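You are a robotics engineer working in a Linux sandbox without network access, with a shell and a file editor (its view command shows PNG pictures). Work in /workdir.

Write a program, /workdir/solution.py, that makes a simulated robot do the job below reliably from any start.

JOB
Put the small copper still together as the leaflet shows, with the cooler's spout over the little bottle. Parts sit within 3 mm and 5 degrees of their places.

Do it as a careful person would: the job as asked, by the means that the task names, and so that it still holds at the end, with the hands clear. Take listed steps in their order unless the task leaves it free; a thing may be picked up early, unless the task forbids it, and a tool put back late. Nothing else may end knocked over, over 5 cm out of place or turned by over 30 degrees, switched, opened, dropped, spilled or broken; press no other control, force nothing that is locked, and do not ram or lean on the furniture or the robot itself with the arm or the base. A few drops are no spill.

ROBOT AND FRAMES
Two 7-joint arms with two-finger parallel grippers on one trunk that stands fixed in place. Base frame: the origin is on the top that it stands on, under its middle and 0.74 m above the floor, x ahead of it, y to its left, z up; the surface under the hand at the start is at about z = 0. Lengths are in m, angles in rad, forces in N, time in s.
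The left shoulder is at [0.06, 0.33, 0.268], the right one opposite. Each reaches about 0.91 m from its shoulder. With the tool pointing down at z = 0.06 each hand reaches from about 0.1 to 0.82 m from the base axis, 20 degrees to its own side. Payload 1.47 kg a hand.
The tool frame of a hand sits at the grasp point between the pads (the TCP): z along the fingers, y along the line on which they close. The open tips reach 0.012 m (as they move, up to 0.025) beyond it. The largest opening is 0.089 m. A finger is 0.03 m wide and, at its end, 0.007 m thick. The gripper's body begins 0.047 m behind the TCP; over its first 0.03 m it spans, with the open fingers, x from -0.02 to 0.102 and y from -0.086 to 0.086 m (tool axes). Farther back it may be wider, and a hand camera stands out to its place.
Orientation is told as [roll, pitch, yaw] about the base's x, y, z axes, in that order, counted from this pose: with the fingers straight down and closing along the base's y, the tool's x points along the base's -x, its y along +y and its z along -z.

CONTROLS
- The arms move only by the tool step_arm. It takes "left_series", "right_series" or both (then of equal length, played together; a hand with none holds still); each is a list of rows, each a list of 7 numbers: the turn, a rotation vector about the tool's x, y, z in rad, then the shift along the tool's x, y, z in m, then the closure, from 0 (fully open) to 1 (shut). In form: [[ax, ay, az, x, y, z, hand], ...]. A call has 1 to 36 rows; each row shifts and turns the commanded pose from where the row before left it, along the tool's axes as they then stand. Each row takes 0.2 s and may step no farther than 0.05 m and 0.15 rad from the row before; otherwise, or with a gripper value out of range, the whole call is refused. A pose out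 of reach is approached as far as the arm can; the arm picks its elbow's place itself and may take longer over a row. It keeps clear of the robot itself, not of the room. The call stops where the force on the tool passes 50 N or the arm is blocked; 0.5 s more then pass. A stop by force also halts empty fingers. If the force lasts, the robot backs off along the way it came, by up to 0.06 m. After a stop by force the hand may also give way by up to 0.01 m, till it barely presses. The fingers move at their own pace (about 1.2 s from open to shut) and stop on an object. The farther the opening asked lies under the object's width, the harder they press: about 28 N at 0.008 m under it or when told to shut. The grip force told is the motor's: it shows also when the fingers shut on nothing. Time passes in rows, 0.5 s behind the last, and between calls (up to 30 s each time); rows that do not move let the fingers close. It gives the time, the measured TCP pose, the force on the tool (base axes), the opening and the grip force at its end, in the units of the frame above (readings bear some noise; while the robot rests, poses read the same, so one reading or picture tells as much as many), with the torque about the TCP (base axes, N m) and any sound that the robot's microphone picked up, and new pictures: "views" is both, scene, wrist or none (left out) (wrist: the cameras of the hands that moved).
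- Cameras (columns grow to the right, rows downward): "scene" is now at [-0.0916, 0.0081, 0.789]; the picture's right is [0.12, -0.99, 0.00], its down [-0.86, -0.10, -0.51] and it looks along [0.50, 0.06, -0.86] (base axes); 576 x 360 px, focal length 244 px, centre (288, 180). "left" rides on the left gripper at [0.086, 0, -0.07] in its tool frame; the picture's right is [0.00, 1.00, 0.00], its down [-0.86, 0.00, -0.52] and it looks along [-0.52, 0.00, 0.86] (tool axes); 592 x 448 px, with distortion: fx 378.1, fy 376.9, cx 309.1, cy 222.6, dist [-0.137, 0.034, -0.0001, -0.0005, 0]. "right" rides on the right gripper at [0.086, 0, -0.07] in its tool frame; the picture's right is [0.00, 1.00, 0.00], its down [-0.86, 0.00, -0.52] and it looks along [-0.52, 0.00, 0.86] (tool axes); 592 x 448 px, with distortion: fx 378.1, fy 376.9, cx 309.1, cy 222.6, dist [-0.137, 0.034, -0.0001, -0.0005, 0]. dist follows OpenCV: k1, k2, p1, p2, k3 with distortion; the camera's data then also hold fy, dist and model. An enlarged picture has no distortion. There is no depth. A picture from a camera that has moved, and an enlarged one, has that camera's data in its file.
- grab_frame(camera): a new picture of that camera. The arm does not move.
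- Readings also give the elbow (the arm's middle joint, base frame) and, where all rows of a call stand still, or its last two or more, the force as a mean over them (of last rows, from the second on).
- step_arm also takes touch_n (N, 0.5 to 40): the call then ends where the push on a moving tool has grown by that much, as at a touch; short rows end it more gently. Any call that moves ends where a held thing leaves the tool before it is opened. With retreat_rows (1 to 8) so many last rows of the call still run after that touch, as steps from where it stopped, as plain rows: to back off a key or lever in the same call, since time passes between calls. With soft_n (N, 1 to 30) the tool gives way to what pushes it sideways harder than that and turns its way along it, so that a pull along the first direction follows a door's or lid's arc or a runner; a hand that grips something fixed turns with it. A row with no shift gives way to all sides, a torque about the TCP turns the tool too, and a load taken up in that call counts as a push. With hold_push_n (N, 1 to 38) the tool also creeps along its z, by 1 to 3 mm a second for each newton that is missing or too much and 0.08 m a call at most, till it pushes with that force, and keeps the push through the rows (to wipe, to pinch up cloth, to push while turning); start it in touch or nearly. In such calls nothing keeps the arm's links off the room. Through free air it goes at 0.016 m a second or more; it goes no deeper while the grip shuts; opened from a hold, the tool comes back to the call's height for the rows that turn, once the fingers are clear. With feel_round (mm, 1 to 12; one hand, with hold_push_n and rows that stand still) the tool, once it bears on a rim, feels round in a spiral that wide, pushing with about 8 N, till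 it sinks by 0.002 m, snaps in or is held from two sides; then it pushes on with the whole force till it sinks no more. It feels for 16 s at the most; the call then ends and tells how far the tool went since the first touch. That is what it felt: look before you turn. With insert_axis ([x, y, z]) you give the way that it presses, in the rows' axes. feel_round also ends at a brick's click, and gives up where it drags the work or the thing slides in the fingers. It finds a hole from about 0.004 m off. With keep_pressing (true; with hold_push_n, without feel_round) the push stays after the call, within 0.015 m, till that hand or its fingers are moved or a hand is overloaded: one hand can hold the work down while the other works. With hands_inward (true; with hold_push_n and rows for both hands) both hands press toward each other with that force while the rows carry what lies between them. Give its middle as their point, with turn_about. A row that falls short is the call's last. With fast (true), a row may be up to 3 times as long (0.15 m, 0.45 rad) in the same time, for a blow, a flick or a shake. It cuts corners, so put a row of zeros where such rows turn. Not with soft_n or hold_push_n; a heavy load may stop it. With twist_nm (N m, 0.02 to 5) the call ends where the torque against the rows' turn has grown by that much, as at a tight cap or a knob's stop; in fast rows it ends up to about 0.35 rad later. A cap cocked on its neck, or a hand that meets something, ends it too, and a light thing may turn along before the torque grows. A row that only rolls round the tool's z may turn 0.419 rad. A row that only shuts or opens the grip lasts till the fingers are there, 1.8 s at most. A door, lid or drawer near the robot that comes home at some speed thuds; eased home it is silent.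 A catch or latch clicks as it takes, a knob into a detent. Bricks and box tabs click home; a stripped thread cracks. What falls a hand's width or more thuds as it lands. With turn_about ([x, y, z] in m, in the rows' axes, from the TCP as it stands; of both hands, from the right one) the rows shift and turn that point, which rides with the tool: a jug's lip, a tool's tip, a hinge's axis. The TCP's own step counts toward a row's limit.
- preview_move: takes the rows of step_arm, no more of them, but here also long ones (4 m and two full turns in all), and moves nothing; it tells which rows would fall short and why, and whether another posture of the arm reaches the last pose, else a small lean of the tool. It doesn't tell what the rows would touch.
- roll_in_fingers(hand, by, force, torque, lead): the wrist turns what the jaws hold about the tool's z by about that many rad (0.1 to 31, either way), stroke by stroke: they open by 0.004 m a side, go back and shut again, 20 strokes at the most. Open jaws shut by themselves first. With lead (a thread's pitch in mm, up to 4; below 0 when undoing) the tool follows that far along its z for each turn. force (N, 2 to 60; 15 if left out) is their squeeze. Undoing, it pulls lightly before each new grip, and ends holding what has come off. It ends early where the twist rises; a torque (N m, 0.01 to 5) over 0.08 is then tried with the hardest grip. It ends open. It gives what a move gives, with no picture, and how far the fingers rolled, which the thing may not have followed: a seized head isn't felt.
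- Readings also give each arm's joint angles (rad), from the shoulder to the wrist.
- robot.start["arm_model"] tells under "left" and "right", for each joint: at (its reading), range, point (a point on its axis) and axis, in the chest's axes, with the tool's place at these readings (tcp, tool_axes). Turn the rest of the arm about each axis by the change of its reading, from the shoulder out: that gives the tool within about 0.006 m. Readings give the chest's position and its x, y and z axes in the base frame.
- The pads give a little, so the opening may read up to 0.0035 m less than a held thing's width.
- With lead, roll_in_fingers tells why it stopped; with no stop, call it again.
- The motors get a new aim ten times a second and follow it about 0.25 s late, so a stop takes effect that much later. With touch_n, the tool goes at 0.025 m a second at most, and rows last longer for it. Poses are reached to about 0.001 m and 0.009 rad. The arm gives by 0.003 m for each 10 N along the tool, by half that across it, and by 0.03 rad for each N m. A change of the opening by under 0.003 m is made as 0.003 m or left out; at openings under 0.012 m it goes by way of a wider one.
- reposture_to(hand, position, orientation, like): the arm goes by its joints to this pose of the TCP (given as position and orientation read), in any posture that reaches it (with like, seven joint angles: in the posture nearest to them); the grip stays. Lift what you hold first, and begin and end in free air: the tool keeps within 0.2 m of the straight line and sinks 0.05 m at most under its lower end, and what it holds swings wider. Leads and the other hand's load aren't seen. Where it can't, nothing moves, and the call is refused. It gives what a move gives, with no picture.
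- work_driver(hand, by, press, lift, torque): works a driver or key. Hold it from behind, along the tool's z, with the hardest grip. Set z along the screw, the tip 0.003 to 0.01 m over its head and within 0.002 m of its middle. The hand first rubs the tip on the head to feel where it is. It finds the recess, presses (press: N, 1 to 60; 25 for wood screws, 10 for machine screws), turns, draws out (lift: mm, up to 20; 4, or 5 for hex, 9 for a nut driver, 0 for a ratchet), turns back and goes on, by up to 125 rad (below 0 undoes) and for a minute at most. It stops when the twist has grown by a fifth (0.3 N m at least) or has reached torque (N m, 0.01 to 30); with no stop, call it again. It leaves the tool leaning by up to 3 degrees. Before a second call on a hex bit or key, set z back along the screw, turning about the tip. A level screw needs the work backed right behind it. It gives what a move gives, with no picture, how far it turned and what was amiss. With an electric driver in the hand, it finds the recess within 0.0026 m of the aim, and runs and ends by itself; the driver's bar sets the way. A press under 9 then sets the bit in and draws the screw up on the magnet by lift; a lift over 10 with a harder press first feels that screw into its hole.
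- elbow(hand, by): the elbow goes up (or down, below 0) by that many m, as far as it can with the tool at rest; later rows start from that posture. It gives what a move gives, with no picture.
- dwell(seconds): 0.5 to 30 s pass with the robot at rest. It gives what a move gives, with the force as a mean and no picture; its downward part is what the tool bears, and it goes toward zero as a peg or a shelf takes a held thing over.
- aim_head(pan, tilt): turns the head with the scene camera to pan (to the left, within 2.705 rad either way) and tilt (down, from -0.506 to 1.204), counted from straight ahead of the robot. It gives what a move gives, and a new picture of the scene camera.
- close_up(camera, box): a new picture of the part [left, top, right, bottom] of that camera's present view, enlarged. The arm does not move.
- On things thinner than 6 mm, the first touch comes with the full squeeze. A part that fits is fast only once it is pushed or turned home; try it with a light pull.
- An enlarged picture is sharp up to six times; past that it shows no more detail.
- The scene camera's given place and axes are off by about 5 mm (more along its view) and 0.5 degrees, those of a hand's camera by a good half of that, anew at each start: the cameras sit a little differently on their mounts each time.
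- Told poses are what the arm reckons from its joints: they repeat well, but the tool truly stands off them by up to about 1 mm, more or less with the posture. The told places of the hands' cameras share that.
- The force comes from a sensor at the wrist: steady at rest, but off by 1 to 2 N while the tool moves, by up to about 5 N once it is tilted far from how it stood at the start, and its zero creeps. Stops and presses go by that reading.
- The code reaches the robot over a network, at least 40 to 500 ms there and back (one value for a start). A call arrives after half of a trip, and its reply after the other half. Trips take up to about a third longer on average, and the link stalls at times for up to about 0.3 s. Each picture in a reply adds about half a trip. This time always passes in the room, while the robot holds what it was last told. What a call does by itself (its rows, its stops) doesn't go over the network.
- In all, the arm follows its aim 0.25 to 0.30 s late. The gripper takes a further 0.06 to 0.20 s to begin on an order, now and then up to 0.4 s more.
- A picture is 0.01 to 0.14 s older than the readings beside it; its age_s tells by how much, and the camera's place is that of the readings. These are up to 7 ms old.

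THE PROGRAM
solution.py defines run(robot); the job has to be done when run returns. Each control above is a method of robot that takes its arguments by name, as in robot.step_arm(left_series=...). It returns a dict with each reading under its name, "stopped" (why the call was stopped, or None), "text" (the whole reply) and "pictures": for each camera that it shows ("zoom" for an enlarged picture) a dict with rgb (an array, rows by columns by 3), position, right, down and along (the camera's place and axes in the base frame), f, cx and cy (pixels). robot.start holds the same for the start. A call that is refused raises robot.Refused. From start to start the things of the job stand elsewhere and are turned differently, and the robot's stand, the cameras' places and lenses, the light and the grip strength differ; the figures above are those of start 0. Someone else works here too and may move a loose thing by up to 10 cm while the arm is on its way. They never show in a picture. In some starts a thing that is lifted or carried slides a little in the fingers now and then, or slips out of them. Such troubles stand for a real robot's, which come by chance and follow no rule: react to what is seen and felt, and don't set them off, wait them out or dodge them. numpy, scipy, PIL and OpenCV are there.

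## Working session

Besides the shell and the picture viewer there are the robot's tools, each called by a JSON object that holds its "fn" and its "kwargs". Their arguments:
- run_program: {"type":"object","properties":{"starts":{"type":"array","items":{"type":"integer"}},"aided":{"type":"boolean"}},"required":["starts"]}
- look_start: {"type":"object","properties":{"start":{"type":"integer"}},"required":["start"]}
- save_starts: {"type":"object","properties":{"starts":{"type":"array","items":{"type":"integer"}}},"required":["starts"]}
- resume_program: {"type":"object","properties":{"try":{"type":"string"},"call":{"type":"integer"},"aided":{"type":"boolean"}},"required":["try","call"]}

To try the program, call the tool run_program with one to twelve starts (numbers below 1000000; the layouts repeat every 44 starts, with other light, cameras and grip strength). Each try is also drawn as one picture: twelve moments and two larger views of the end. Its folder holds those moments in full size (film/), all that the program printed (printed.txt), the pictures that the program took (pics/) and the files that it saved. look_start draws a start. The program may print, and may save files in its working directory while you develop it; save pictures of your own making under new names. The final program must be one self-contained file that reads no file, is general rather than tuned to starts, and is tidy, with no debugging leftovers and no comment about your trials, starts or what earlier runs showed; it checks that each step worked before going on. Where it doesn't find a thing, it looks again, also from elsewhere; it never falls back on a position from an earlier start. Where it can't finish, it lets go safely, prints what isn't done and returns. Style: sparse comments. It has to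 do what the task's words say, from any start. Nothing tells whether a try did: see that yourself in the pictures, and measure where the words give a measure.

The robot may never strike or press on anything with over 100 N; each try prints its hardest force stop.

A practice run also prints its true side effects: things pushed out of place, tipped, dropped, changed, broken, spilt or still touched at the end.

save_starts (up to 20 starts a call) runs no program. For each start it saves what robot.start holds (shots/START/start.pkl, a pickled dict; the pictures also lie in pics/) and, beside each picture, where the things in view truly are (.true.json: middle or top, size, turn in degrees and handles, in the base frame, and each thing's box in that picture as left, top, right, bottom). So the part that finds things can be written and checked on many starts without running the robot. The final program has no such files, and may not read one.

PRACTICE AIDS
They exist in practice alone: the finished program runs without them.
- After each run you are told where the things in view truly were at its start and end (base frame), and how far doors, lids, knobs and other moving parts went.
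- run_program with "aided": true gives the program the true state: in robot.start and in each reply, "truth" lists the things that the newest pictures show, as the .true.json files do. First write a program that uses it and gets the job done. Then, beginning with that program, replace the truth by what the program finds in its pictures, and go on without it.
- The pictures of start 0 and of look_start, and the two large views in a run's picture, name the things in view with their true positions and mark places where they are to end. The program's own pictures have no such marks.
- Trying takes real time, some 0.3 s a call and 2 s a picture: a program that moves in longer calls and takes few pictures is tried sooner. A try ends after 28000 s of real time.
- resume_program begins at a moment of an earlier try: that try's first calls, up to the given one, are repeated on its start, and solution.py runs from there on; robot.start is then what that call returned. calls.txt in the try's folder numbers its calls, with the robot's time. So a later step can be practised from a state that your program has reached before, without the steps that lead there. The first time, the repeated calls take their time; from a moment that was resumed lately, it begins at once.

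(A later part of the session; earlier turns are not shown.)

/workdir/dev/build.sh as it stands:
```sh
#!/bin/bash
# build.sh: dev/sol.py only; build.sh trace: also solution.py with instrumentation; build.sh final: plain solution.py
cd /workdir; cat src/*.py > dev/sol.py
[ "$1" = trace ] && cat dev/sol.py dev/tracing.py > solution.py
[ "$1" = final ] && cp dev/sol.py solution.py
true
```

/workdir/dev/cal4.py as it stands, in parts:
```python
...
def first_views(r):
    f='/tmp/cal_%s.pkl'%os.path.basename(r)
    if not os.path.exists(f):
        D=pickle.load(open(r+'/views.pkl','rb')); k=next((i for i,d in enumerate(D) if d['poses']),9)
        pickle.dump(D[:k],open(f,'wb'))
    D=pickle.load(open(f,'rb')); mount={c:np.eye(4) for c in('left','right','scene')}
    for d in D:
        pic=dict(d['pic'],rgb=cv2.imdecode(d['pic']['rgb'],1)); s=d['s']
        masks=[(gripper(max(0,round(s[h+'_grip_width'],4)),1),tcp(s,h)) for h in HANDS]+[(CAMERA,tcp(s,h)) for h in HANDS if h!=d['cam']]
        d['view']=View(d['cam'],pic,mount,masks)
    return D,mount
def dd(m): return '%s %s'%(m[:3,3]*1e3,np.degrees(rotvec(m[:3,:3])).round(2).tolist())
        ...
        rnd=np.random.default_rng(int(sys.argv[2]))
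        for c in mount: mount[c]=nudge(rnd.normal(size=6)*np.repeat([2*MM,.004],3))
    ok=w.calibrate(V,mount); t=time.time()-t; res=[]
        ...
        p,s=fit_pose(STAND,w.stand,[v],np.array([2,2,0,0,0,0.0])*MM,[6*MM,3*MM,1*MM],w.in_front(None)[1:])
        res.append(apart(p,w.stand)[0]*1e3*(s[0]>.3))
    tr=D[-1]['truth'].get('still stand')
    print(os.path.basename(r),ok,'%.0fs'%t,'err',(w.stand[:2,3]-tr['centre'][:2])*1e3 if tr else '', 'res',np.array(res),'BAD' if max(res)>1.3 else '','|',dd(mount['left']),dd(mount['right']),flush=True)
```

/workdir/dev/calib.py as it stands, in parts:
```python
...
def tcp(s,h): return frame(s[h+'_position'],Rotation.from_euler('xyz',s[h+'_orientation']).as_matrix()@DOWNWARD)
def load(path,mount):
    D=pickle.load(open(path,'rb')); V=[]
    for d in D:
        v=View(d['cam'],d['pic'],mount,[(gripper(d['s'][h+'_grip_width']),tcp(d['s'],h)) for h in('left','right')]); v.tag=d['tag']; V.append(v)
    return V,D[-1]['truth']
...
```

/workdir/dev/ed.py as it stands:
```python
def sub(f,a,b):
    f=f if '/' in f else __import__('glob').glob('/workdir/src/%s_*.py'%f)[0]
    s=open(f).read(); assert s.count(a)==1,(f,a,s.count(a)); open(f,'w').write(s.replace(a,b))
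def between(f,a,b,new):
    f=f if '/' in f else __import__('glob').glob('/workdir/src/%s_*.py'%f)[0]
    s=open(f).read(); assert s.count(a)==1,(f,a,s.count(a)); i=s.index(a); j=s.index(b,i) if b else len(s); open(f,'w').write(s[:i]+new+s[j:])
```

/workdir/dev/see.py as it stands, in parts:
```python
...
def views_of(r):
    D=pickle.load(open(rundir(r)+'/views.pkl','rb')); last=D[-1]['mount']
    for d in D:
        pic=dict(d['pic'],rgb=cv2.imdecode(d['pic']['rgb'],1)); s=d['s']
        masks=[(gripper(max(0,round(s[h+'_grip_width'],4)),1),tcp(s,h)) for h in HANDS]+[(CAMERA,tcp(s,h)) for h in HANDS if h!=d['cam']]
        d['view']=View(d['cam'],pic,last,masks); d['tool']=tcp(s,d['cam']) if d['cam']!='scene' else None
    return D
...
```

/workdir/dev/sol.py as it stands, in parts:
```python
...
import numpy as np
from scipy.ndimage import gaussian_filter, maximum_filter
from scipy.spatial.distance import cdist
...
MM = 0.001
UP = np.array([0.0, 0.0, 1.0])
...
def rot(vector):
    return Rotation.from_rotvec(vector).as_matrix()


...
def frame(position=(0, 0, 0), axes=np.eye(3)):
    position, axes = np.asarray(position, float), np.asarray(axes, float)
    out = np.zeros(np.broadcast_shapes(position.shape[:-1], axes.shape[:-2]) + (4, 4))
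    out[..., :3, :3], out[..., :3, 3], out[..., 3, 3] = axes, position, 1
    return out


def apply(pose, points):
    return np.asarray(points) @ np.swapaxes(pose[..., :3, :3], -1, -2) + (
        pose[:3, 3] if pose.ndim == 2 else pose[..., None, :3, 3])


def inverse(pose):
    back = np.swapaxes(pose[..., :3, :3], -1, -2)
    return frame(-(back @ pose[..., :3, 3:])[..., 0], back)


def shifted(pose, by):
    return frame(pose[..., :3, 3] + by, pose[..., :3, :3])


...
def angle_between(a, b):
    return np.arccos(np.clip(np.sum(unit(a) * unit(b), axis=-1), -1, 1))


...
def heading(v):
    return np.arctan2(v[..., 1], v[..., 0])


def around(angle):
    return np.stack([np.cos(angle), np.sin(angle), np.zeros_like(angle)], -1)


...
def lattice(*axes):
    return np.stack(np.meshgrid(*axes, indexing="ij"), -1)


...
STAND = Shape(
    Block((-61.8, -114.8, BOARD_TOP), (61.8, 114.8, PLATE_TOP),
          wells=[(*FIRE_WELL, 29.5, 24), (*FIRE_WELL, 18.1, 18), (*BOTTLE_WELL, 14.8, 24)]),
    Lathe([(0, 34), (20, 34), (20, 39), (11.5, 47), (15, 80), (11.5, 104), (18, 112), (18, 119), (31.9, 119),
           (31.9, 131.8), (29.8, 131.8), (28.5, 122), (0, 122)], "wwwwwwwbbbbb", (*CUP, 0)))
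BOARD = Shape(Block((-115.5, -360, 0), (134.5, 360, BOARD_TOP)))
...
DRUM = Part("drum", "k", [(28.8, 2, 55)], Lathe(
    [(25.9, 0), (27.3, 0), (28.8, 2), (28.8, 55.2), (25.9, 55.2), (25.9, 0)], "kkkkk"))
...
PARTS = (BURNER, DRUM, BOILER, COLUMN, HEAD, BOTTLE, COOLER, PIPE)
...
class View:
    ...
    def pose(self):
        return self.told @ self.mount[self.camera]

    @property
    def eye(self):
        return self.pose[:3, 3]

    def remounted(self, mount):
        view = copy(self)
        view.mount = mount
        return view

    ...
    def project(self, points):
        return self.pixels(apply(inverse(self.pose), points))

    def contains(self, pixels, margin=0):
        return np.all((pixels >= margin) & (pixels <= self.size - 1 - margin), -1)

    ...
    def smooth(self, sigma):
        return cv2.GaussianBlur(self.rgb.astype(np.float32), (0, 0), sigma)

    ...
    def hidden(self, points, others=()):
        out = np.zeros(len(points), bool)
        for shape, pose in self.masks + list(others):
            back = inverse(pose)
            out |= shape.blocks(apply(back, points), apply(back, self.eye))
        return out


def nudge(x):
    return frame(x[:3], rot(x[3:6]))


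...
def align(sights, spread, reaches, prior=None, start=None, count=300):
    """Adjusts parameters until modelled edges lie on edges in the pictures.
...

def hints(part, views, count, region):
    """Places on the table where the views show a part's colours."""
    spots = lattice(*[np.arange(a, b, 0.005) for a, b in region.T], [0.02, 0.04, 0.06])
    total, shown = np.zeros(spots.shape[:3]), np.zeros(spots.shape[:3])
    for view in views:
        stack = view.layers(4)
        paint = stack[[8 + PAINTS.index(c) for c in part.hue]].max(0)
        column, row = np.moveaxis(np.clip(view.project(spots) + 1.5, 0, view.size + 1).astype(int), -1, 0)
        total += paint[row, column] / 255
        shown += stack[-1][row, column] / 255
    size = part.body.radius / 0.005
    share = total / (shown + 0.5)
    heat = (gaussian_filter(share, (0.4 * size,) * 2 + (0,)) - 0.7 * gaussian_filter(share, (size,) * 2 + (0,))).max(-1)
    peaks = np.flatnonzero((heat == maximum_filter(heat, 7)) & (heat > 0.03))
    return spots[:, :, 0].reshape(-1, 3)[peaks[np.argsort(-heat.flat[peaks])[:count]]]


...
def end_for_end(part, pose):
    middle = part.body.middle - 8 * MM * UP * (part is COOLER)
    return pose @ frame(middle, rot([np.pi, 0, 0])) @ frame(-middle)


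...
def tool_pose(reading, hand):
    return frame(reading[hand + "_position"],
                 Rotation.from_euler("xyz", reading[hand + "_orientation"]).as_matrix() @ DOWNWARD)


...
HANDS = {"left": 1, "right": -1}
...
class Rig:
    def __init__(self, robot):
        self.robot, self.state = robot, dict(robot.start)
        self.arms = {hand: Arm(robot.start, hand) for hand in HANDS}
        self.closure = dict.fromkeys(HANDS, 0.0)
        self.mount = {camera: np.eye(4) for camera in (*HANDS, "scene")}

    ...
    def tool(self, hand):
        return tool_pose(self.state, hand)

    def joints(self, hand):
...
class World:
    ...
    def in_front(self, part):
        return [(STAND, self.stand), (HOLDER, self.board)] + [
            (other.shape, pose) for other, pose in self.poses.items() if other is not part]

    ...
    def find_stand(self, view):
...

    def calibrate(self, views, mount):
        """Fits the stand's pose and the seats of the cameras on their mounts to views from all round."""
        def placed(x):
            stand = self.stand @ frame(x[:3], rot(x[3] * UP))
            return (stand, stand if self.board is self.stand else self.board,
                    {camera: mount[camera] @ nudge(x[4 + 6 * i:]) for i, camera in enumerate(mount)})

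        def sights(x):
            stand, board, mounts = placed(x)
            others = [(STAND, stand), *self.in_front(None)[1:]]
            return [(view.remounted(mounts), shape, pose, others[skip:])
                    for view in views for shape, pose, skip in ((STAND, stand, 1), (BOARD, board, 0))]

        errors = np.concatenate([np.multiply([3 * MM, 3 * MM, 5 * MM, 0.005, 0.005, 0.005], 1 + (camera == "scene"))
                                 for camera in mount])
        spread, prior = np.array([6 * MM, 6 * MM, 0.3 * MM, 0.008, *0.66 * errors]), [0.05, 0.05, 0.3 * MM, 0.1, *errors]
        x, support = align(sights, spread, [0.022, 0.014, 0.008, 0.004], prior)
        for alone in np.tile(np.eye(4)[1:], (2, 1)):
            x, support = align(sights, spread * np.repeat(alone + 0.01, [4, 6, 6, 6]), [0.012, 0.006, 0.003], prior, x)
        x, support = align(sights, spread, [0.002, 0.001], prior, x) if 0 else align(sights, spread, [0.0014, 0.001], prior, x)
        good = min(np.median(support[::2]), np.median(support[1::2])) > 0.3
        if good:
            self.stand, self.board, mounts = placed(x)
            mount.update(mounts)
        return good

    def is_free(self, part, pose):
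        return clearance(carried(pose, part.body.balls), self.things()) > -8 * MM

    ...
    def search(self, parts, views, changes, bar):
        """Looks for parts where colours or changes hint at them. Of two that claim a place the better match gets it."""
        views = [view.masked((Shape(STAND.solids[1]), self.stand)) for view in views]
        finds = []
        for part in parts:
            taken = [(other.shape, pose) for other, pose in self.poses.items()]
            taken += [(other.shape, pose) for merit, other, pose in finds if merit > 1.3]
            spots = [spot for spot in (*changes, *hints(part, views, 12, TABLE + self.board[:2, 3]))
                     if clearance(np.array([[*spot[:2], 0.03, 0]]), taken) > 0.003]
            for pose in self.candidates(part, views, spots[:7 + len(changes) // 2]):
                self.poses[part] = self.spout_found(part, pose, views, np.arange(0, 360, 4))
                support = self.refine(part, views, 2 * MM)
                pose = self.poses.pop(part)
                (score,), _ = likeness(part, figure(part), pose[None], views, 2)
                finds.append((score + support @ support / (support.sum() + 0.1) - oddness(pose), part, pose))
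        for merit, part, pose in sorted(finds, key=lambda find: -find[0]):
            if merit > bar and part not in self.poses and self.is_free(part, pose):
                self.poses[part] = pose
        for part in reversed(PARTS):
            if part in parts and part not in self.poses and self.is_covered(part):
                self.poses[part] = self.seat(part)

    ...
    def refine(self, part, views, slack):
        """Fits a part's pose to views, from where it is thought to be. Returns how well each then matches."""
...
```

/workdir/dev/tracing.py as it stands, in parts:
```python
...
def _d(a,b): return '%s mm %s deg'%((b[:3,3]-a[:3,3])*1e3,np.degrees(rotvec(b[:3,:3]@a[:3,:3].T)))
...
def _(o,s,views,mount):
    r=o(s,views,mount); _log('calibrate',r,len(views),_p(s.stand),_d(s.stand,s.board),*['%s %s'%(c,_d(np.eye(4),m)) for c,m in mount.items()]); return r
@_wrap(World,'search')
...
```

```bash
cd /workdir; export OMP_NUM_THREADS=1 OPENBLAS_NUM_THREADS=1; 
python3 - <<'EOF'
import sys; sys.path.insert(0,'dev')
from ed import *
between('g','    def calibrate(self, views, mount):','    def is_free(','''    def calibrate(self, views, mount):
        """Fits the stand's pose, the offset between the arms and the seats of the cameras to views from all round."""
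        def placed(x):
            stand = self.stand @ frame(x[:3], rot(x[3] * UP))
            return (stand, stand if self.board is self.stand else self.board,
                    {camera: (offset + HANDS.get(camera, 0) * np.array([*x[4:6], 0]), seat @ nudge(x[6 + 6 * i:]))
                     for i, (camera, (offset, seat)) in enumerate(mount.items())})

        def sights(x):
            stand, board, mounts = placed(x)
            others = [(STAND, stand), *self.in_front(None)[1:]]
            return [(view.remounted(mounts), shape, pose, others[skip:])
                    for view in views for shape, pose, skip in ((STAND, stand, 1), (BOARD, board, 0))]

        errors = np.append([MM, MM], np.outer([1, 1, 2], [3 * MM, 3 * MM, 4.5 * MM, 0.005, 0.005, 0.005]))
        x, support = align(sights, [6 * MM, 6 * MM, 0.3 * MM, 0.008, *0.66 * errors],
                           [0.022, 0.014, 0.008, 0.004, 0.002, 0.001], [0.05, 0.05, 0.3 * MM, 0.1, *errors])
        good = min(np.median(support[::2]), np.median(support[1::2])) > 0.3
        if good:
            self.stand, self.board, mounts = placed(x)
            mount.update(mounts)
        return good

''')
sub('c','''        return self.told @ self.mount[self.camera]
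''','''        offset, seat = self.mount[self.camera]
        return shifted(self.told @ seat, offset)
''')
sub('f','{camera: np.eye(4) for camera in (*HANDS, "scene")}','{camera: (np.zeros(3), np.eye(4)) for camera in (*HANDS, "scene")}')
sub('f','        return tool_pose(self.state, hand)\n','        return shifted(tool_pose(self.state, hand), self.mount[hand][0])\n')
import re
def rep(f,a,b):
    s=open(f).read(); assert a in s,(f,a); open(f,'w').write(s.replace(a,b))
rep('dev/see.py',"last=D[-1]['mount']\n","last=D[-1]['mount']={c:m if isinstance(m,tuple) else (np.zeros(3),m) for c,m in D[-1]['mount'].items()}\n")
rep('dev/see.py',"d['tool']=tcp(s,d['cam'])","d['tool']=shifted(tcp(s,d['cam']),last[d['cam']][0])")
rep('dev/tracing.py',"_d(np.eye(4),m)) for c,m in mount.items()])","_d(np.eye(4),m[1])) for c,m in mount.items()],mount['left'][0]*1e3)")
rep('dev/cal4.py',"mount={c:np.eye(4) for","mount={c:(np.zeros(3),np.eye(4)) for")
rep('dev/cal4.py',"mount[c]=nudge(rnd.normal(size=6)*np.repeat([2*MM,.004],3))","mount[c]=(np.zeros(3),nudge(rnd.normal(size=6)*np.repeat([2*MM,.004],3)))")
rep('dev/cal4.py',"dd(mount['left']),dd(mount['right'])","mount['left'][0][:2]*1e3,dd(mount['left'][1]),dd(mount['right'][1])")
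rep('dev/cal4.py',"(s[0]>.3)","(s[0]>.45)")
EOF
cat dev/ed.py; bash dev/build.sh
(python3 dev/cal4.py '016_*,018_*,02*' > /tmp/c3.txt 2>&1 &  python3 dev/cal4.py '016_*,018_*,02*' 2 > /tmp/c4.txt 2>&1; wait); grep -c BAD /tmp/c3.txt /tmp/c4.txt; grep BAD /tmp/c4.txt | cut -c1-120;  cut -c1-110 /tmp/c3.txt
```

```text
def sub(f,a,b):
    f=f if '/' in f else __import__('glob').glob('/workdir/src/%s_*.py'%f)[0]
    s=open(f).read(); assert s.count(a)==1,(f,a,s.count(a)); open(f,'w').write(s.replace(a,b))
def between(f,a,b,new):
    f=f if '/' in f else __import__('glob').glob('/workdir/src/%s_*.py'%f)[0]
    s=open(f).read(); assert s.count(a)==1,(f,a,s.count(a)); i=s.index(a); j=s.index(b,i) if b else len(s); open(f,'w').write(s[:i]+new+s[j:])
/tmp/c3.txt:0
/tmp/c4.txt:1
016_start25 True 1s err [ 0.3 -1.3] res [1.3 0.5 0.1 0.1 0.1 0.2 0.1 0.2 0.9] BAD | [ 0.3 -0.8] [-1.5  2.4  7.7] [-0.3, 
016_start0 True 2s err [ 0.1 -0.4] res [0.  0.2 0.  0.1 0.2 0.4 0.2 0.3 0.4]  | [0.4 0.4] [-2.4  0.8 -5. ] [-0
016_start1 True 1s err [-0.1 -0.1] res [0.7 0.7 0.1 0.2 0.2 0.1 0.2 0.1 0.3]  | [-0.4 -0.3] [-2.  -1.2  1.6] [
016_start2 True 1s err [ 0.4 -0.2] res [0.  0.3 0.1 0.3 0.1 0.  0.2 0.4 0.2]  | [ 0.2 -0.3] [-2.4  2.4  1.4] [
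016_start25 True 1s err [ 0.3 -1.3] res [1.2 0.4 0.1 0.1 0.1 0.2 0.1 0.2 0.9]  | [ 0.3 -0.8] [-1.3  2.7  7.7] 
016_start34 True 1s err [-0.1 -0.1] res [0.3 0.3 0.1 0.1 0.2 0.1 0.1 0.2 0.2]  | [-0.5 -0.6] [-2.1 -0.8  1.6] 
016_start38 True 1s err [-0.3  0. ] res [0.2 0.1 0.1 0.2 0.2 0.  0.1 0.2 0.2]  | [-0.4 -0.2] [-0.8 -1.6 -1.9] 
016_start5 True 1s err [-0.9  0.1] res [0.5 0.4 0.1 0.1 0.4 0.2 0.2 0.1 0.1]  | [-0.1 -0.7] [ 3.4 -0.7  4. ] [
016_start8 True 1s err [-0.4 -0.1] res [0.3 0.3 0.1 0.  0.1 0.1 0.1 0.3 0.2]  | [-0.1 -0.6] [-0.7  0.8 -4.6] [
018_start1 True 1s err [-0.  -0.1] res [0.4 0.6 0.1 0.2 0.3 0.1 0.1 0.  0.2]  | [-0.4 -0.3] [-2.  -1.2  1.6] [
018_start10 True 1s err [-0.8  0.7] res [0.1 0.4 0.1 0.3 0.3 0.  0.  0.1 0.2]  | [0.1 0. ] [1.4 0.2 2.3] [-0.0
018_start11 True 1s err [ 0. -0.] res [0.4 0.2 0.1 0.3 0.3 0.1 0.2 0.2 0.2]  | [0.5 0.1] [-2.6 -2.6 -5.9] [-0.
018_start15 True 1s err [-0.7  0.5] res [0.2 0.  0.1 0.2 0.3 0.3 0.3 0.4 0.2]  | [0.  0.5] [-1.9 -3.2  3.9] [-
018_start16 True 1s err [ 0.4 -0.2] res [0.2 0.  0.1 0.  0.2 0.  0.2 0.1 0. ]  | [ 0.3 -0. ] [ 1.7 -0.9 -4.8] 
018_start18 True 1s err [-0.6  0.3] res [0.2 0.2 0.  0.1 0.  0.  0.1 0.1 0.1]  | [-0.7  0.4] [-0.7  2.3 -4.5] 
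018_start19 True 1s err [ 0.2 -0.1] res [0.4 0.4 0.2 0.2 0.2 0.2 0.1 0.3 0.1]  | [-0.  -0.5] [-2.  -1.4 -6. ] 
018_start2 True 1s err [ 0.4 -0.2] res [0.6 0.3 0.1 0.3 0.2 0.  0.2 0.3 0.2]  | [ 0.2 -0.3] [-2.5  2.4  1.4] [
020_start1 True 1s err [-0.  -0.2] res [0.4 0.6 0.1 0.2 0.3 0.1 0.2 0.1 0.2]  | [-0.5 -0.4] [-2.1 -1.1  1.7] [
020_start10 True 1s err [-0.9  0.7] res [0.5 0.3 0.2 0.4 0.2 0.  0.  0.1 0.2]  | [0.  0.1] [1.2 0.2 2.1] [-0.0
020_start12 True 1s err [ 0.8 -0.7] res [0.1 0.5 0.3 0.5 0.2 0.  0.1 0.2 0.3]  | [-0.5 -0.2] [-3.9 -0.1 -3.3] 
020_start21 True 2s err [ 0.4 -0.5] res [0.1 0.2 0.1 0.1 0.2 0.2 0.2 0.2 0.1]  | [ 0.5 -0.6] [-1.1  0.2 -3.7] 
020_start24 True 2s err [0.6 0.5] res [0.2 0.2 0.3 0.1 0.2 0.  0.1 0.2 0.2]  | [ 0.1 -0.2] [ 0.4 -1.7 -5.1] [0
020_start3 True 2s err [ 0.5 -0.2] res [0.7 1.1 0.1 0.2 0.4 0.4 0.2 0.2 0.3]  | [-0.5 -0.1] [-1.2 -0.3  2.4] [
020_start39 True 1s err [ 1.3 -0.8] res [0.1 0.2 0.3 0.3 0.1 0.  0.3 0.  0.2]  | [ 0.1 -0.4] [-0.1 -3.2  1.8] 
020_start6 True 1s err [ 0.1 -0.4] res [0.7 0.2 0.  0.2 0.3 0.  0.1 0.1 0.3]  | [-0.2 -0.2] [ 3.8 -0.   1.7] [
021_start13 True 1s err [-1.1  0.5] res [0.4 0.3 0.1 0.2 0.3 0.  0.1 0.1 0.4]  | [-0.5  0.3] [-0.  -0.  -4.1] 
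021_start14 True 1s err [ 0.  -0.4] res [0.6 0.4 0.2 0.1 0.  0.1 0.2 0.1 0.2]  | [-0.  -0.4] [ 0.1 -0.   3.6] 
021_start17 True 1s err [0.8 0.8] res [0.5 0.6 0.3 0.7 0.3 0.1 0.2 0.3 0. ]  | [ 0.2 -0.5] [ 0.8 -0.3  1.9] [0
021_start20 True 1s err [0.3 0.5] res [0.2 0.2 0.1 0.1 0.1 0.2 0.1 0.1 0.1]  | [-0.8 -0.2] [1.2 0.1 2.8] [-0.0
021_start22 True 1s err [-0.4 -0.4] res [0.  0.4 0.2 0.1 0.3 0.1 0.1 0.1 0.1]  | [-0.  -0.4] [-1.1  0.4 -2.7] 
021_start23 True 1s err [-0.3 -0.3] res [0.4 0.2 0.1 0.1 0.1 0.2 0.2 0.1 0.3]  | [ 0.3 -0.1] [ 2.  -1.2 -6.2] 
021_start7 True 1s err [-0.8 -0.2] res [0.1 0.3 0.1 0.3 0.5 0.  0.2 0.3 0.2]  | [ 0.9 -1. ] [-2.1 -1.7  2.7] [
021_start9 True 1s err [ 0.2 -0.3] res [0.1 0.4 0.2 0.2 0.3 0.3 0.4 0.1 0.1]  | [-0.4  0.4] [1.  0.8 3.6] [-0.
022_start13 True 1s err [-1.   0.6] res [0.3 0.2 0.1 0.2 0.3 0.  0.2 0.1 0.4]  | [-0.4  0.4] [ 0.   0.1 -4. ] 
022_start23 True 1s err [-0.3 -0.3] res [0.4 0.4 0.1 0.1 0.1 0.1 0.2 0.1 0.4]  | [0.2 0.1] [ 2.2 -1.5 -6.1] [0
022_start26 True 1s err [-0.4  1. ] res [0.3 0.1 0.1 0.  0.3 0.3 0.  0.3 0.3]  | [-0.5 -0.5] [ 2.1 -3.  -0. ] 
022_start27 True 1s err [0.3 0.2] res [0.8 0.3 0.1 0.  0.3 0.  0.1 0.2 0.2]  | [-0.7 -1.2] [4.  2.3 2. ] [-0.0
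022_start28 True 1s err [ 0.1 -0.2] res [0.5 0.2 0.1 0.2 0.1 0.  0.2 0.3 0.3]  | [-0.2 -0.1] [-1.2 -3.2 -5.2] 
022_start29 True 1s err [ 1.2 -0.1] res [0.3 0.2 0.  0.2 0.2 0.2 0.  0.1 0.2]  | [0.7 0.3] [-3.9  0.8  0.3] [-
022_start30 True 1s err [0.8 1.2] res [0.3 0.2 0.4 0.1 0.1 0.2 0.  0.1 0.3]  | [0.2 0.4] [-0.2 -2.7  1.8] [0.0
022_start31 True 1s err [-0.3 -0.8] res [0.1 0.6 0.2 0.2 0.1 0.3 0.3 0.1 0.2]  | [0.  0.1] [-0.7 -2.8  2.5] [-
```

```bash
cd /workdir; export OMP_NUM_THREADS=1 OPENBLAS_NUM_THREADS=1; python3 dev/see.py 022:27 15 16 17 19 -r
```

```text
(no output)
```

View /tmp/a.png

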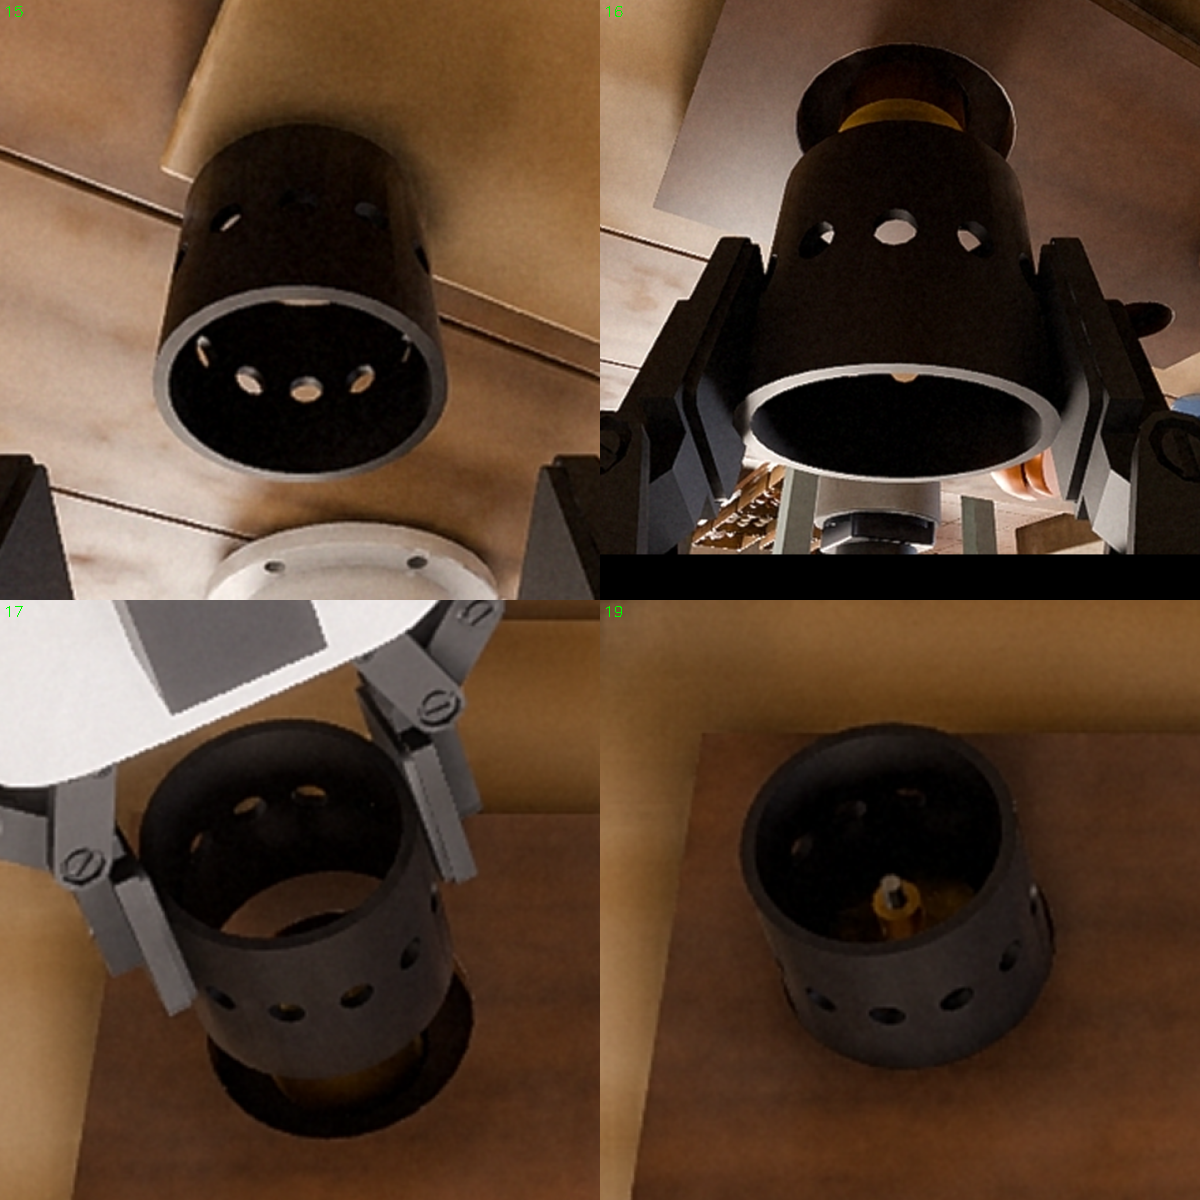

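```bash
cd /workdir; export OMP_NUM_THREADS=1 OPENBLAS_NUM_THREADS=1; cat > /tmp/u.py <<'EOF'
import sys; sys.path.insert(0,'dev')
from see import *
D=views_of('022:27'); out=[]
for n in (15,16,17,19):
    d=D[n]; v=d['view']; pose=[f for f in d['fits'] if f[1]=='drum'][-1][3]
    h=heading(apply(inverse(pose),v.eye))
    a,z=np.meshgrid(h+np.linspace(-1.3,1.3,450),np.arange(60,-5,-1/6)*MM)
    px=v.project(apply(pose,(0.0288*around(a)+z[...,None]*UP).reshape(-1,3))).reshape(a.shape+(2,)).astype(np.float32)
    im=cv2.remap(v.rgb[:,:,::-1].copy(),px[...,0],px[...,1],cv2.INTER_CUBIC); im=(255*(im/255)**.5).astype(np.uint8)
    for k in (0,27.6,55.2): im[int((60-k)*6),::4]=(0,255,0)
    out.append(im)
cv2.imwrite('/tmp/a.png',np.vstack([np.hstack(out[:2]),np.hstack(out[2:])]))
EOF
python3 /tmp/u.py
```

```text
(no output)
```

View /tmp/a.png

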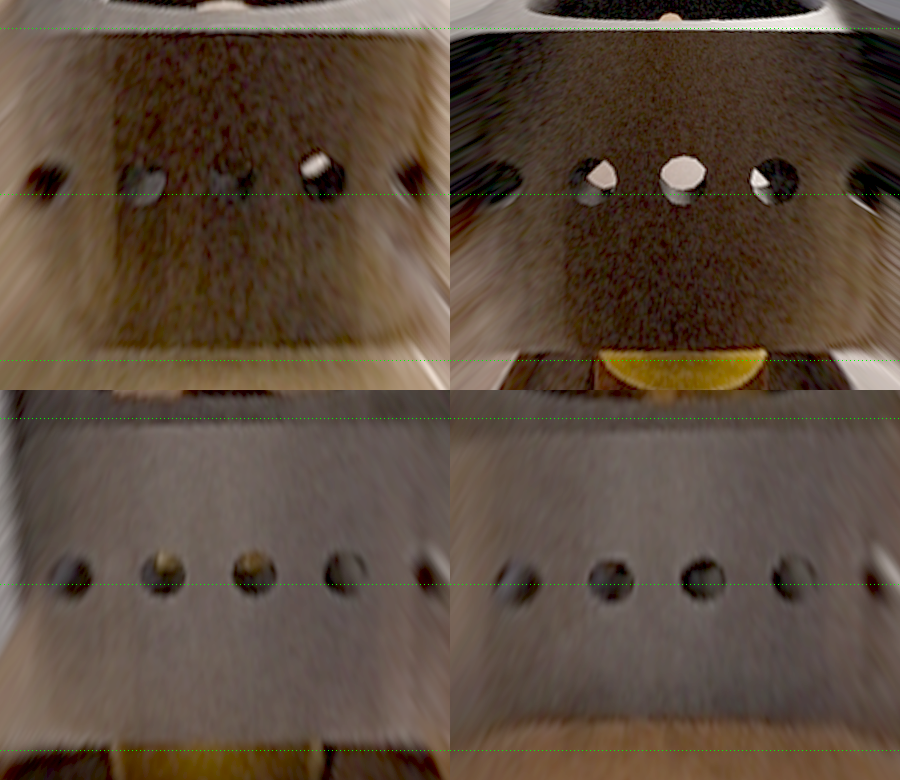

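```bash
cd /workdir; export OMP_NUM_THREADS=1 OPENBLAS_NUM_THREADS=1; cat > /tmp/u.py <<'EOF'
import sys; sys.path.insert(0,'dev')
from cal4 import *
def hole_likeness(pose, views):
    total = 0
    for view in views:
        angles = heading(apply(inverse(pose), view.eye)) + np.linspace(-1.05, 1.05, 60)
        ring = apply(pose, lattice([0.0288], angles, [0.03, 0.031, 0.032])[0].reshape(-1,3)*0 + (0.0288 * around(angles)[:,None] + np.array([.030,.031,.032])[:,None]*UP).reshape(-1,3))
        pixels = view.project(ring).astype(np.float32)
        if view.contains(pixels).all() and not view.hidden(ring).any():
            grey = cv2.remap(np.log(view.smooth(0.6).mean(-1) + 8), pixels[None], None, cv2.INTER_LINEAR).reshape(60,3).mean(1)
            total += abs(np.hanning(60) * (grey-grey.mean()) @ np.exp(12j * angles))
    return total
for r in sorted(x for p in '016_*,018_*,02*'.split(',') for x in glob.glob('/workdir/runs/'+p)):
    D,mount=first_views(r); V=[d['view'] for d in D]; w=World(); w.find_stand(V[0]); w.calibrate(V,mount)
    full=pickle.load(open(r+'/views.pkl','rb')); w.poses[DRUM]=full[len(D)]['poses']['drum']; w.refine(DRUM,V,2*MM); p=w.poses[DRUM]
    q=end_for_end(DRUM,p); w.poses[DRUM]=q; w.refine(DRUM,V,1*MM); q2=w.poses[DRUM]
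    print(os.path.basename(r),'tilt %.0f'%np.degrees(angle_between(p[:3,2],UP)),'%.1f %.1f %.1f'%(hole_likeness(p,V),hole_likeness(q,V),hole_likeness(q2,V)),flush=True)
EOF
python3 /tmp/u.py
```

```text
016_start0 tilt 19 14.0 9.2 11.1
016_start1 tilt 0 32.7 13.0 18.0
016_start2 tilt 18 23.8 3.0 3.7
016_start25 tilt 0 25.2 12.5 15.3
016_start34 tilt 0 34.4 14.1 18.3
016_start38 tilt 15 12.0 3.5 3.7Traceback (most recent call last):
  File "/tmp/u.py", line 15, in <module>
    full=pickle.load(open(r+'/views.pkl','rb')); w.poses[DRUM]=full[len(D)]['poses']['drum']; w.refine(DRUM,V,2*MM); p=w.poses[DRUM]
                                                               ~~~~~~~~~~~~~~~~~~~~~^^^^^^^^
KeyError: 'drum'
```

```bash
cd /workdir; export OMP_NUM_THREADS=1 OPENBLAS_NUM_THREADS=1; sed -i "s/w.poses\[DRUM\]=full\[len(D)\]\['poses'\]\['drum'\]/w.poses[DRUM]=next(d['poses']['drum'] for d in full if 'drum' in d['poses'])/" /tmp/u.py; python3 /tmp/u.py | awk '{printf "%s/%s/%s(%s) ",$4,$5,$6,$3}'
```

```text
14.0/9.2/11.1(19) 32.7/13.0/18.0(0) 23.8/3.0/3.7(18) 25.2/12.5/15.3(0) 34.4/14.1/18.3(0) 12.0/3.5/3.7(15) Traceback (most recent call last):
  File "/tmp/u.py", line 15, in <module>
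    full=pickle.load(open(r+'/views.pkl','rb')); w.poses[DRUM]=next(d['poses']['drum'] for d in full if 'drum' in d['poses']); w.refine(DRUM,V,2*MM); p=w.poses[DRUM]
                                                               ~~~~^^^^^^^^^^^^^^^^^^^^^^^^^^^^^^^^^^^^^^^^^^^^^^^^^^^^^^^^^^
StopIteration
```

```bash
cd /workdir; export OMP_NUM_THREADS=1 OPENBLAS_NUM_THREADS=1; sed -i "s/'016_\*,018_\*,02\*'/'018_*,02*'/" /tmp/u.py; python3 /tmp/u.py | awk '{printf "%s/%s/%s(%s) ",$4,$5,$6,$3}'
```

```text
31.8/15.1/20.4(0) 32.2/18.5/25.3(0) 21.5/8.1/9.9(25) 13.2/8.6/9.7(14) 11.9/3.5/3.5(19) 11.2/8.7/10.0(0) 13.1/3.7/4.4(25) 22.1/4.1/5.1(18) 31.8/12.9/17.7(0) 30.8/20.0/25.6(0) 11.9/4.3/5.3(15) 17.2/7.7/9.3(21) 35.0/10.7/16.0(0) 11.8/4.2/4.2(24) 13.4/3.1/5.6(15) 21.2/10.4/14.0(0) 18.4/10.2/14.1(20) 7.2/3.0/2.4(16) 24.3/12.3/16.4(0) 8.5/6.2/6.2(17) 28.1/12.8/18.7(0) 18.3/11.3/13.9(0) 23.8/15.3/19.4(0) 10.2/2.8/2.9(16) 15.9/10.8/12.6(20) 22.5/12.0/14.6(0) 31.2/11.4/15.7(0) 20.5/7.8/11.2(0) 25.0/9.9/12.8(0) 23.1/11.0/13.9(0) 20.4/11.7/13.2(21) 23.8/14.6/17.5(16) 
```

```bash
cd /workdir; export OMP_NUM_THREADS=1 OPENBLAS_NUM_THREADS=1; python3 - <<'EOF'
import sys; sys.path.insert(0,'dev')
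from ed import *
sub('a','import gaussian_filter, maximum_filter','import gaussian_filter, map_coordinates, maximum_filter')
sub('d','def hints(part,','''def hole_likeness(pose, views):
    """How plainly the views show the drum's twelve air holes. They lie a little above its middle."""
    total = 0
    for view in views:
        angles = heading(apply(inverse(pose), view.eye)) + np.linspace(-1.05, 1.05, 60)
        ring = apply(pose, 0.029 * around(angles) + 0.031 * UP)
        pixels = view.project(ring)
        if view.contains(pixels).all() and not view.hidden(ring).any():
            grey = map_coordinates(np.log(view.smooth(0.8).mean(-1) + 8), pixels.T[::-1], order=1)
            total += abs(np.hanning(60) * (grey - grey.mean()) @ np.exp(12j * angles))
    return total


def hints(part,''')
sub('g','''                self.poses[part] = pose
        for part in reversed(PARTS):
            if part in parts''','''                flipped = end_for_end(part, pose)
                if part is DRUM and hole_likeness(flipped, views) > hole_likeness(pose, views) * 1.5 ** pose[2, 2]:
                    pose = flipped
                self.poses[part] = pose
        for part in reversed(PARTS):
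            if part in parts''')
s=open('/tmp/u.py').read(); i=s.index('def hole_l'); j=s.index('for r in sorted'); open('/tmp/u.py','w').write(s[:i]+s[j:])
EOF
bash dev/build.sh; python3 /tmp/u.py | awk '{printf "%s/%s/%s(%s) ",$4,$5,$6,$3}'; echo; awk 'length>120{print FILENAME": "FNR}' src/*.py
```

```text
29.3/13.2/17.2(0) 29.3/16.0/20.9(0) 20.2/7.1/8.2(25) 12.1/7.7/8.4(14) 10.8/3.4/3.7(19) 10.4/7.9/8.8(0) 18.2/3.6/4.1(25) 20.5/3.6/4.3(18) 29.2/11.5/15.2(0) 28.2/17.0/21.2(0) 11.5/4.0/4.9(15) 16.0/7.0/8.2(21) 31.9/9.6/13.5(0) 14.2/4.0/4.0(24) 12.9/2.9/5.2(15) 20.0/9.3/12.0(0) 17.4/9.2/12.5(20) 6.6/3.0/2.3(16) 22.5/10.3/13.3(0) 8.0/5.5/5.6(17) 25.3/11.3/15.5(0) 17.3/9.8/11.7(0) 22.2/13.8/16.6(0) 9.2/2.6/2.7(16) 15.2/9.8/11.1(20) 21.1/10.5/12.5(0) 29.0/9.8/13.0(0) 19.6/6.8/9.0(0) 22.8/8.7/10.8(0) 21.0/10.1/12.5(0) 19.9/10.3/11.2(21) 21.6/13.0/15.3(16) 
```

```bash
cd /workdir; grep -vE "^ *[0-9]+ +[0-9]+     (go|grip|repost)" runs/022_start31/log.txt | grep -v TOUCH | cut -c1-210 | awk '/PLAN bottle/{f=1} f' | head -50
```

```text
1041 196 PLAN bottle 59s l w28 c6.7 pick (196 -225 34) lean 10 to 6 cam -0 place (520 404 34) lean 10 to 96 cam 90 STAGING bottle
1057 199   refine #60 bottle sup 0.43 0.66 (225.8 -227.2 13.7) tilt 90.6 to 178 moved [-0.7 -1.3 -3.2] mm [ 0.2  4.3 -2.2] deg  |err [-1.2 -1.  -0.6] tilt 90 yaw -92.0
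1098 207   gauge #61 bottle sup 0.61 in tool [ 0.3 -0.2 -1.1] mm [-0.  -4.2 -0.1] deg  |err [ 0.7 -0.4 -0.1] tilt 91 yaw -1.0
1145 216   refine #63 bottle sup 0.40 0.70 (520.9 434.8 15.2) tilt 90.2 to -90 moved [-0.5 -0.4 -2.5] mm [-4.8  0.  -0. ] deg  |err [ 0.9 -2.2  1.1] tilt 90 yaw 0.0
1145 216 PUT bottle True misfit 168.24 [202.6 490.6  -8.7] mm [ 68.8 -70.4  70.1] deg
1147 217 stock STAND 0.58 0.1 pipe 0.95 cool 1.01 bott 1.15 head 0.89 | undone 3
1154 217 PLAN bottle 7s l w28 c4.8 pick (521 391 33) lean 45 to -91 cam 91 place (303 -47 67) lean 45 to 150 cam 150
1170 220   refine #66 bottle sup 0.61 0.61 (520.3 435.8 14.5) tilt 88.3 to -90 moved [-0.7  1.  -0.7] mm [-1.9  0.  -0. ] deg  |err [ 0.2 -1.2  1.4] tilt 90 yaw 0.0
1191 226       STOP step_arm stopped in row 5 (left hand): the held thing left the tool
1191 226   TRAVEL FAILED left (303 -47 97) lean 45 to 150 cam 150 [-0.5  0.2  0.8  2.1 -1.   1.2  2.3]
1215 232 PUT bottle False misfit inf lost
1307 253 search ['bottle'] views [68, 69, 70, 71, 72, 73, 74, 75, 76]
1313 253   found bottle (521.4 414.4 15.6) tilt 93.9 to 75 score 1.17  |err [ 1.3 -0.7 -0.5] tilt 90 yaw -12.0
1313 253 stock STAND 0.58 0.2 pipe 0.95 cool 1.00 head 0.89 | undone 3
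1330 253 PLAN bottle 17s l w28 c5.0 pick (528 450 34) lean 35 to 88 cam 69 place (505 434 34) lean 60 to 135 cam -45 STAGING bottle
1344 256   refine #77 bottle sup 0.52 0.62 (521.6 414.5 13.5) tilt 90.5 to 77 moved [ 0.2  0.1 -2. ] mm [ 3.4 -0.7  2.7] deg  |err [ 0.2 -0.2 -0.7] tilt 90 yaw -12.0
1373 264   gauge #78 bottle sup 0.63 in tool [2.1 0.1 2. ] mm [-0.2  1.1 -0.4] deg  |err [ 0.9 -0.7 -0. ] tilt 2 yaw -96.0
1406 273   refine #80 bottle sup 0.34 0.64 (521.6 418.4 0.0) tilt 0.0 to 123 moved [ 0.8 -0.4 -0.3] mm [0.  0.1 0. ] deg  |err [ 1.6 -1.6  0. ] tilt 0 yaw -96.0
1406 273 PUT bottle True misfit 172.18 [203.3 474.3 -24. ] mm [   0.    -0.  -120.4] deg
1408 274 stock STAND 0.58 0.1 pipe 0.96 cool 1.00 bott 1.10 head 0.89 | undone 3
1421 274 PLAN bottle 13s l w28 c1.5 pick (519 416 47) lean 15 to -136 cam -136 place (315 -56 71) lean 15 to 180 cam 180
1431 277   refine #83 bottle sup 0.54 0.55 (520.1 419.5 0.0) tilt 0.0 to -159 moved [-1.5  1.1  0. ] mm [ 0. -0. -0.] deg  |err [ 0.1 -0.5  0. ] tilt 0 yaw -96.0
1457 285   gauge #84 bottle sup 0.61 in tool [-0.2  0.5 -0. ] mm [-0.3 -0.1  0.1] deg  |err [-1.2  0.1  0.1] tilt 0 yaw -141.0
1457 285   seat [-0.8  0.3  0. ] mm [0. 0. 0.] deg
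1470 288   lower -0.1 [-0.2 -0.8 -0.1] mm [ 0.2 -0.1  0.2] deg F [0.2 0.1 0.8]
1488 293   refine #86 bottle sup 0.62 0.62 (318.2 -56.4 24.0) tilt 0.0 to -16 moved [ 0.7 -0.2  0.1] mm [-0.2  0.1 -0. ] deg  |err [-0.8 -0.4 -0. ] tilt 0 yaw -140.0
1488 293 PUT bottle True misfit 0.18 [-0.1 -0.5  0. ] mm [  -0.     0.  -164.8] deg
1490 294 stock STAND 0.57 0.1 pipe 0.95 cool 1.00 bott 1.21 head 0.89 | undone 2
1502 294 PLAN cooler 12s r w54 c1.5 pick (329 -301 73) lean 0 to 55 cam -75 place (377 -56 183) lean 0 to -180 cam -75
1512 297   refine #89 cooler sup 0.44 0.52 (329.4 -301.1 12.0) tilt 0.0 to 9 moved [ 0.5  0.2 -0. ] mm [-0.  -0.  -0.3] deg  |err [ 0.2 -1.   0.1] tilt 0 yaw -90.0
1534 305   gauge #90 cooler sup 0.63 in tool [-0.3  0.6  1.8] mm [-0.1  0.  -2.8] deg  |err [ 0.8 -1.1 -0.7] tilt 0 yaw -88.0
1534 305   seat [-0.  -0.3  0. ] mm [0. 0. 0.] deg
1544 308   lower 3.0 [0.2 0.1 3. ] mm [-0.1 -0.2  0.3] deg F [-0.5 -0.7 -2.2]
1548 311   gauge #92 cooler sup 0.64 in tool [0.5 0.1 4. ] mm [-0.2 -0.1 -1.1] deg  |err [ 0.9 -0.7 -1.3] tilt 0 yaw -90.0
1548 311   seat [-0.3 -0.3  0. ] mm [0. 0. 0.] deg
1559 314   lower -0.8 [ 0.1  0.6 -0.8] mm [ 0.2 -0.3 -0.1] deg F [-0.1 -0.3 -2. ]
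1572 319   refine #94 cooler sup 0.51 0.64 (376.4 -55.3 122.0) tilt 0.0 to -89 moved [-0.1  0.   0.8] mm [-0.2  0.3 -0.2] deg  |err [ 0.2 -1.2  0.1] tilt 0 yaw -91.0
1572 319 PUT cooler True misfit 0.24 [-0.1  0.6  0. ] mm [-0.   0.  -0.3] deg
1574 320 stock STAND 0.58 0.1 pipe 0.97 cool 0.94 bott 1.20 head 0.89 | undone 1
1578 320 PLAN pipe 3s r w18 c1.2 pick (439 -236 112) lean 0 to 90 cam -90 place (368 9 302) lean 0 to 97 cam -83
1586 323   refine #97 pipe sup 0.51 0.71 (439.2 -235.8 100.3) tilt 90.5 to 90 moved [ 0.4  0.2 -0.2] mm [-0.5  0.3 -0. ] deg  |err [-0.9 -1.1 -0.2] tilt 0 yaw -90.0
1605 331   gauge #98 pipe sup 0.50 in tool [-1.2  0.4 -0.8] mm [ 1.2 -0.5  0.4] deg  |err [ 0.3 -0.  -0. ] tilt 1 yaw -83.0
1605 331   seat [ 0.1 -0.   0. ] mm [ 0.   0.  -0.1] deg
1618 334   lower 0.4 [-0.5  0.2  0.4] mm [-0.2  0.3  0.1] deg F [0.4 0.  0. ]
1635 340   refine #100 pipe sup 0.53 0.49 (367.4 9.6 290.3) tilt 90.0 to 97 moved [-0.1  0.3 -0.4] mm [ 0.2 -0.3 -0.2] deg  |err [-0.6 -0.4 -0.2] tilt 0 yaw -82.0
1635 340 PUT pipe True misfit 0.25 [-0.6  0.5  0. ] mm [ 0.  -0.  -0.2] deg
1637 341 stock STAND 0.58 0.1 pipe 1.05 cool 0.93 bott 1.20 head 0.90 | undone 0
1637 341 INSPECT
1673 349   refine #103 boiler sup 0.53 0.54 0.50 (360.4 73.9 70.0) tilt 0.0 to -92 moved [ 0.  -0.2  0. ] mm [0. 0. 0.] deg  |err [ 0.4 -1.1 -0.2] tilt 0 yaw -123.0
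1674 349   refine #103 column sup 0.27 0.26 0.36 (359.6 73.7 142.0) tilt 0.0 to -125 moved [-0.5 -0.6  0. ] mm [0. 0. 0.] deg  |err [-0.4 -0.3 -0. ] tilt 0 yaw -65.0
```

```bash
cd /workdir; sed -i 's/\* 1.5 \*\* pose\[2, 2\]/* 1.3 ** pose[2, 2]/' src/g_world.py; bash dev/build.sh trace
```

```text
(no output)
```

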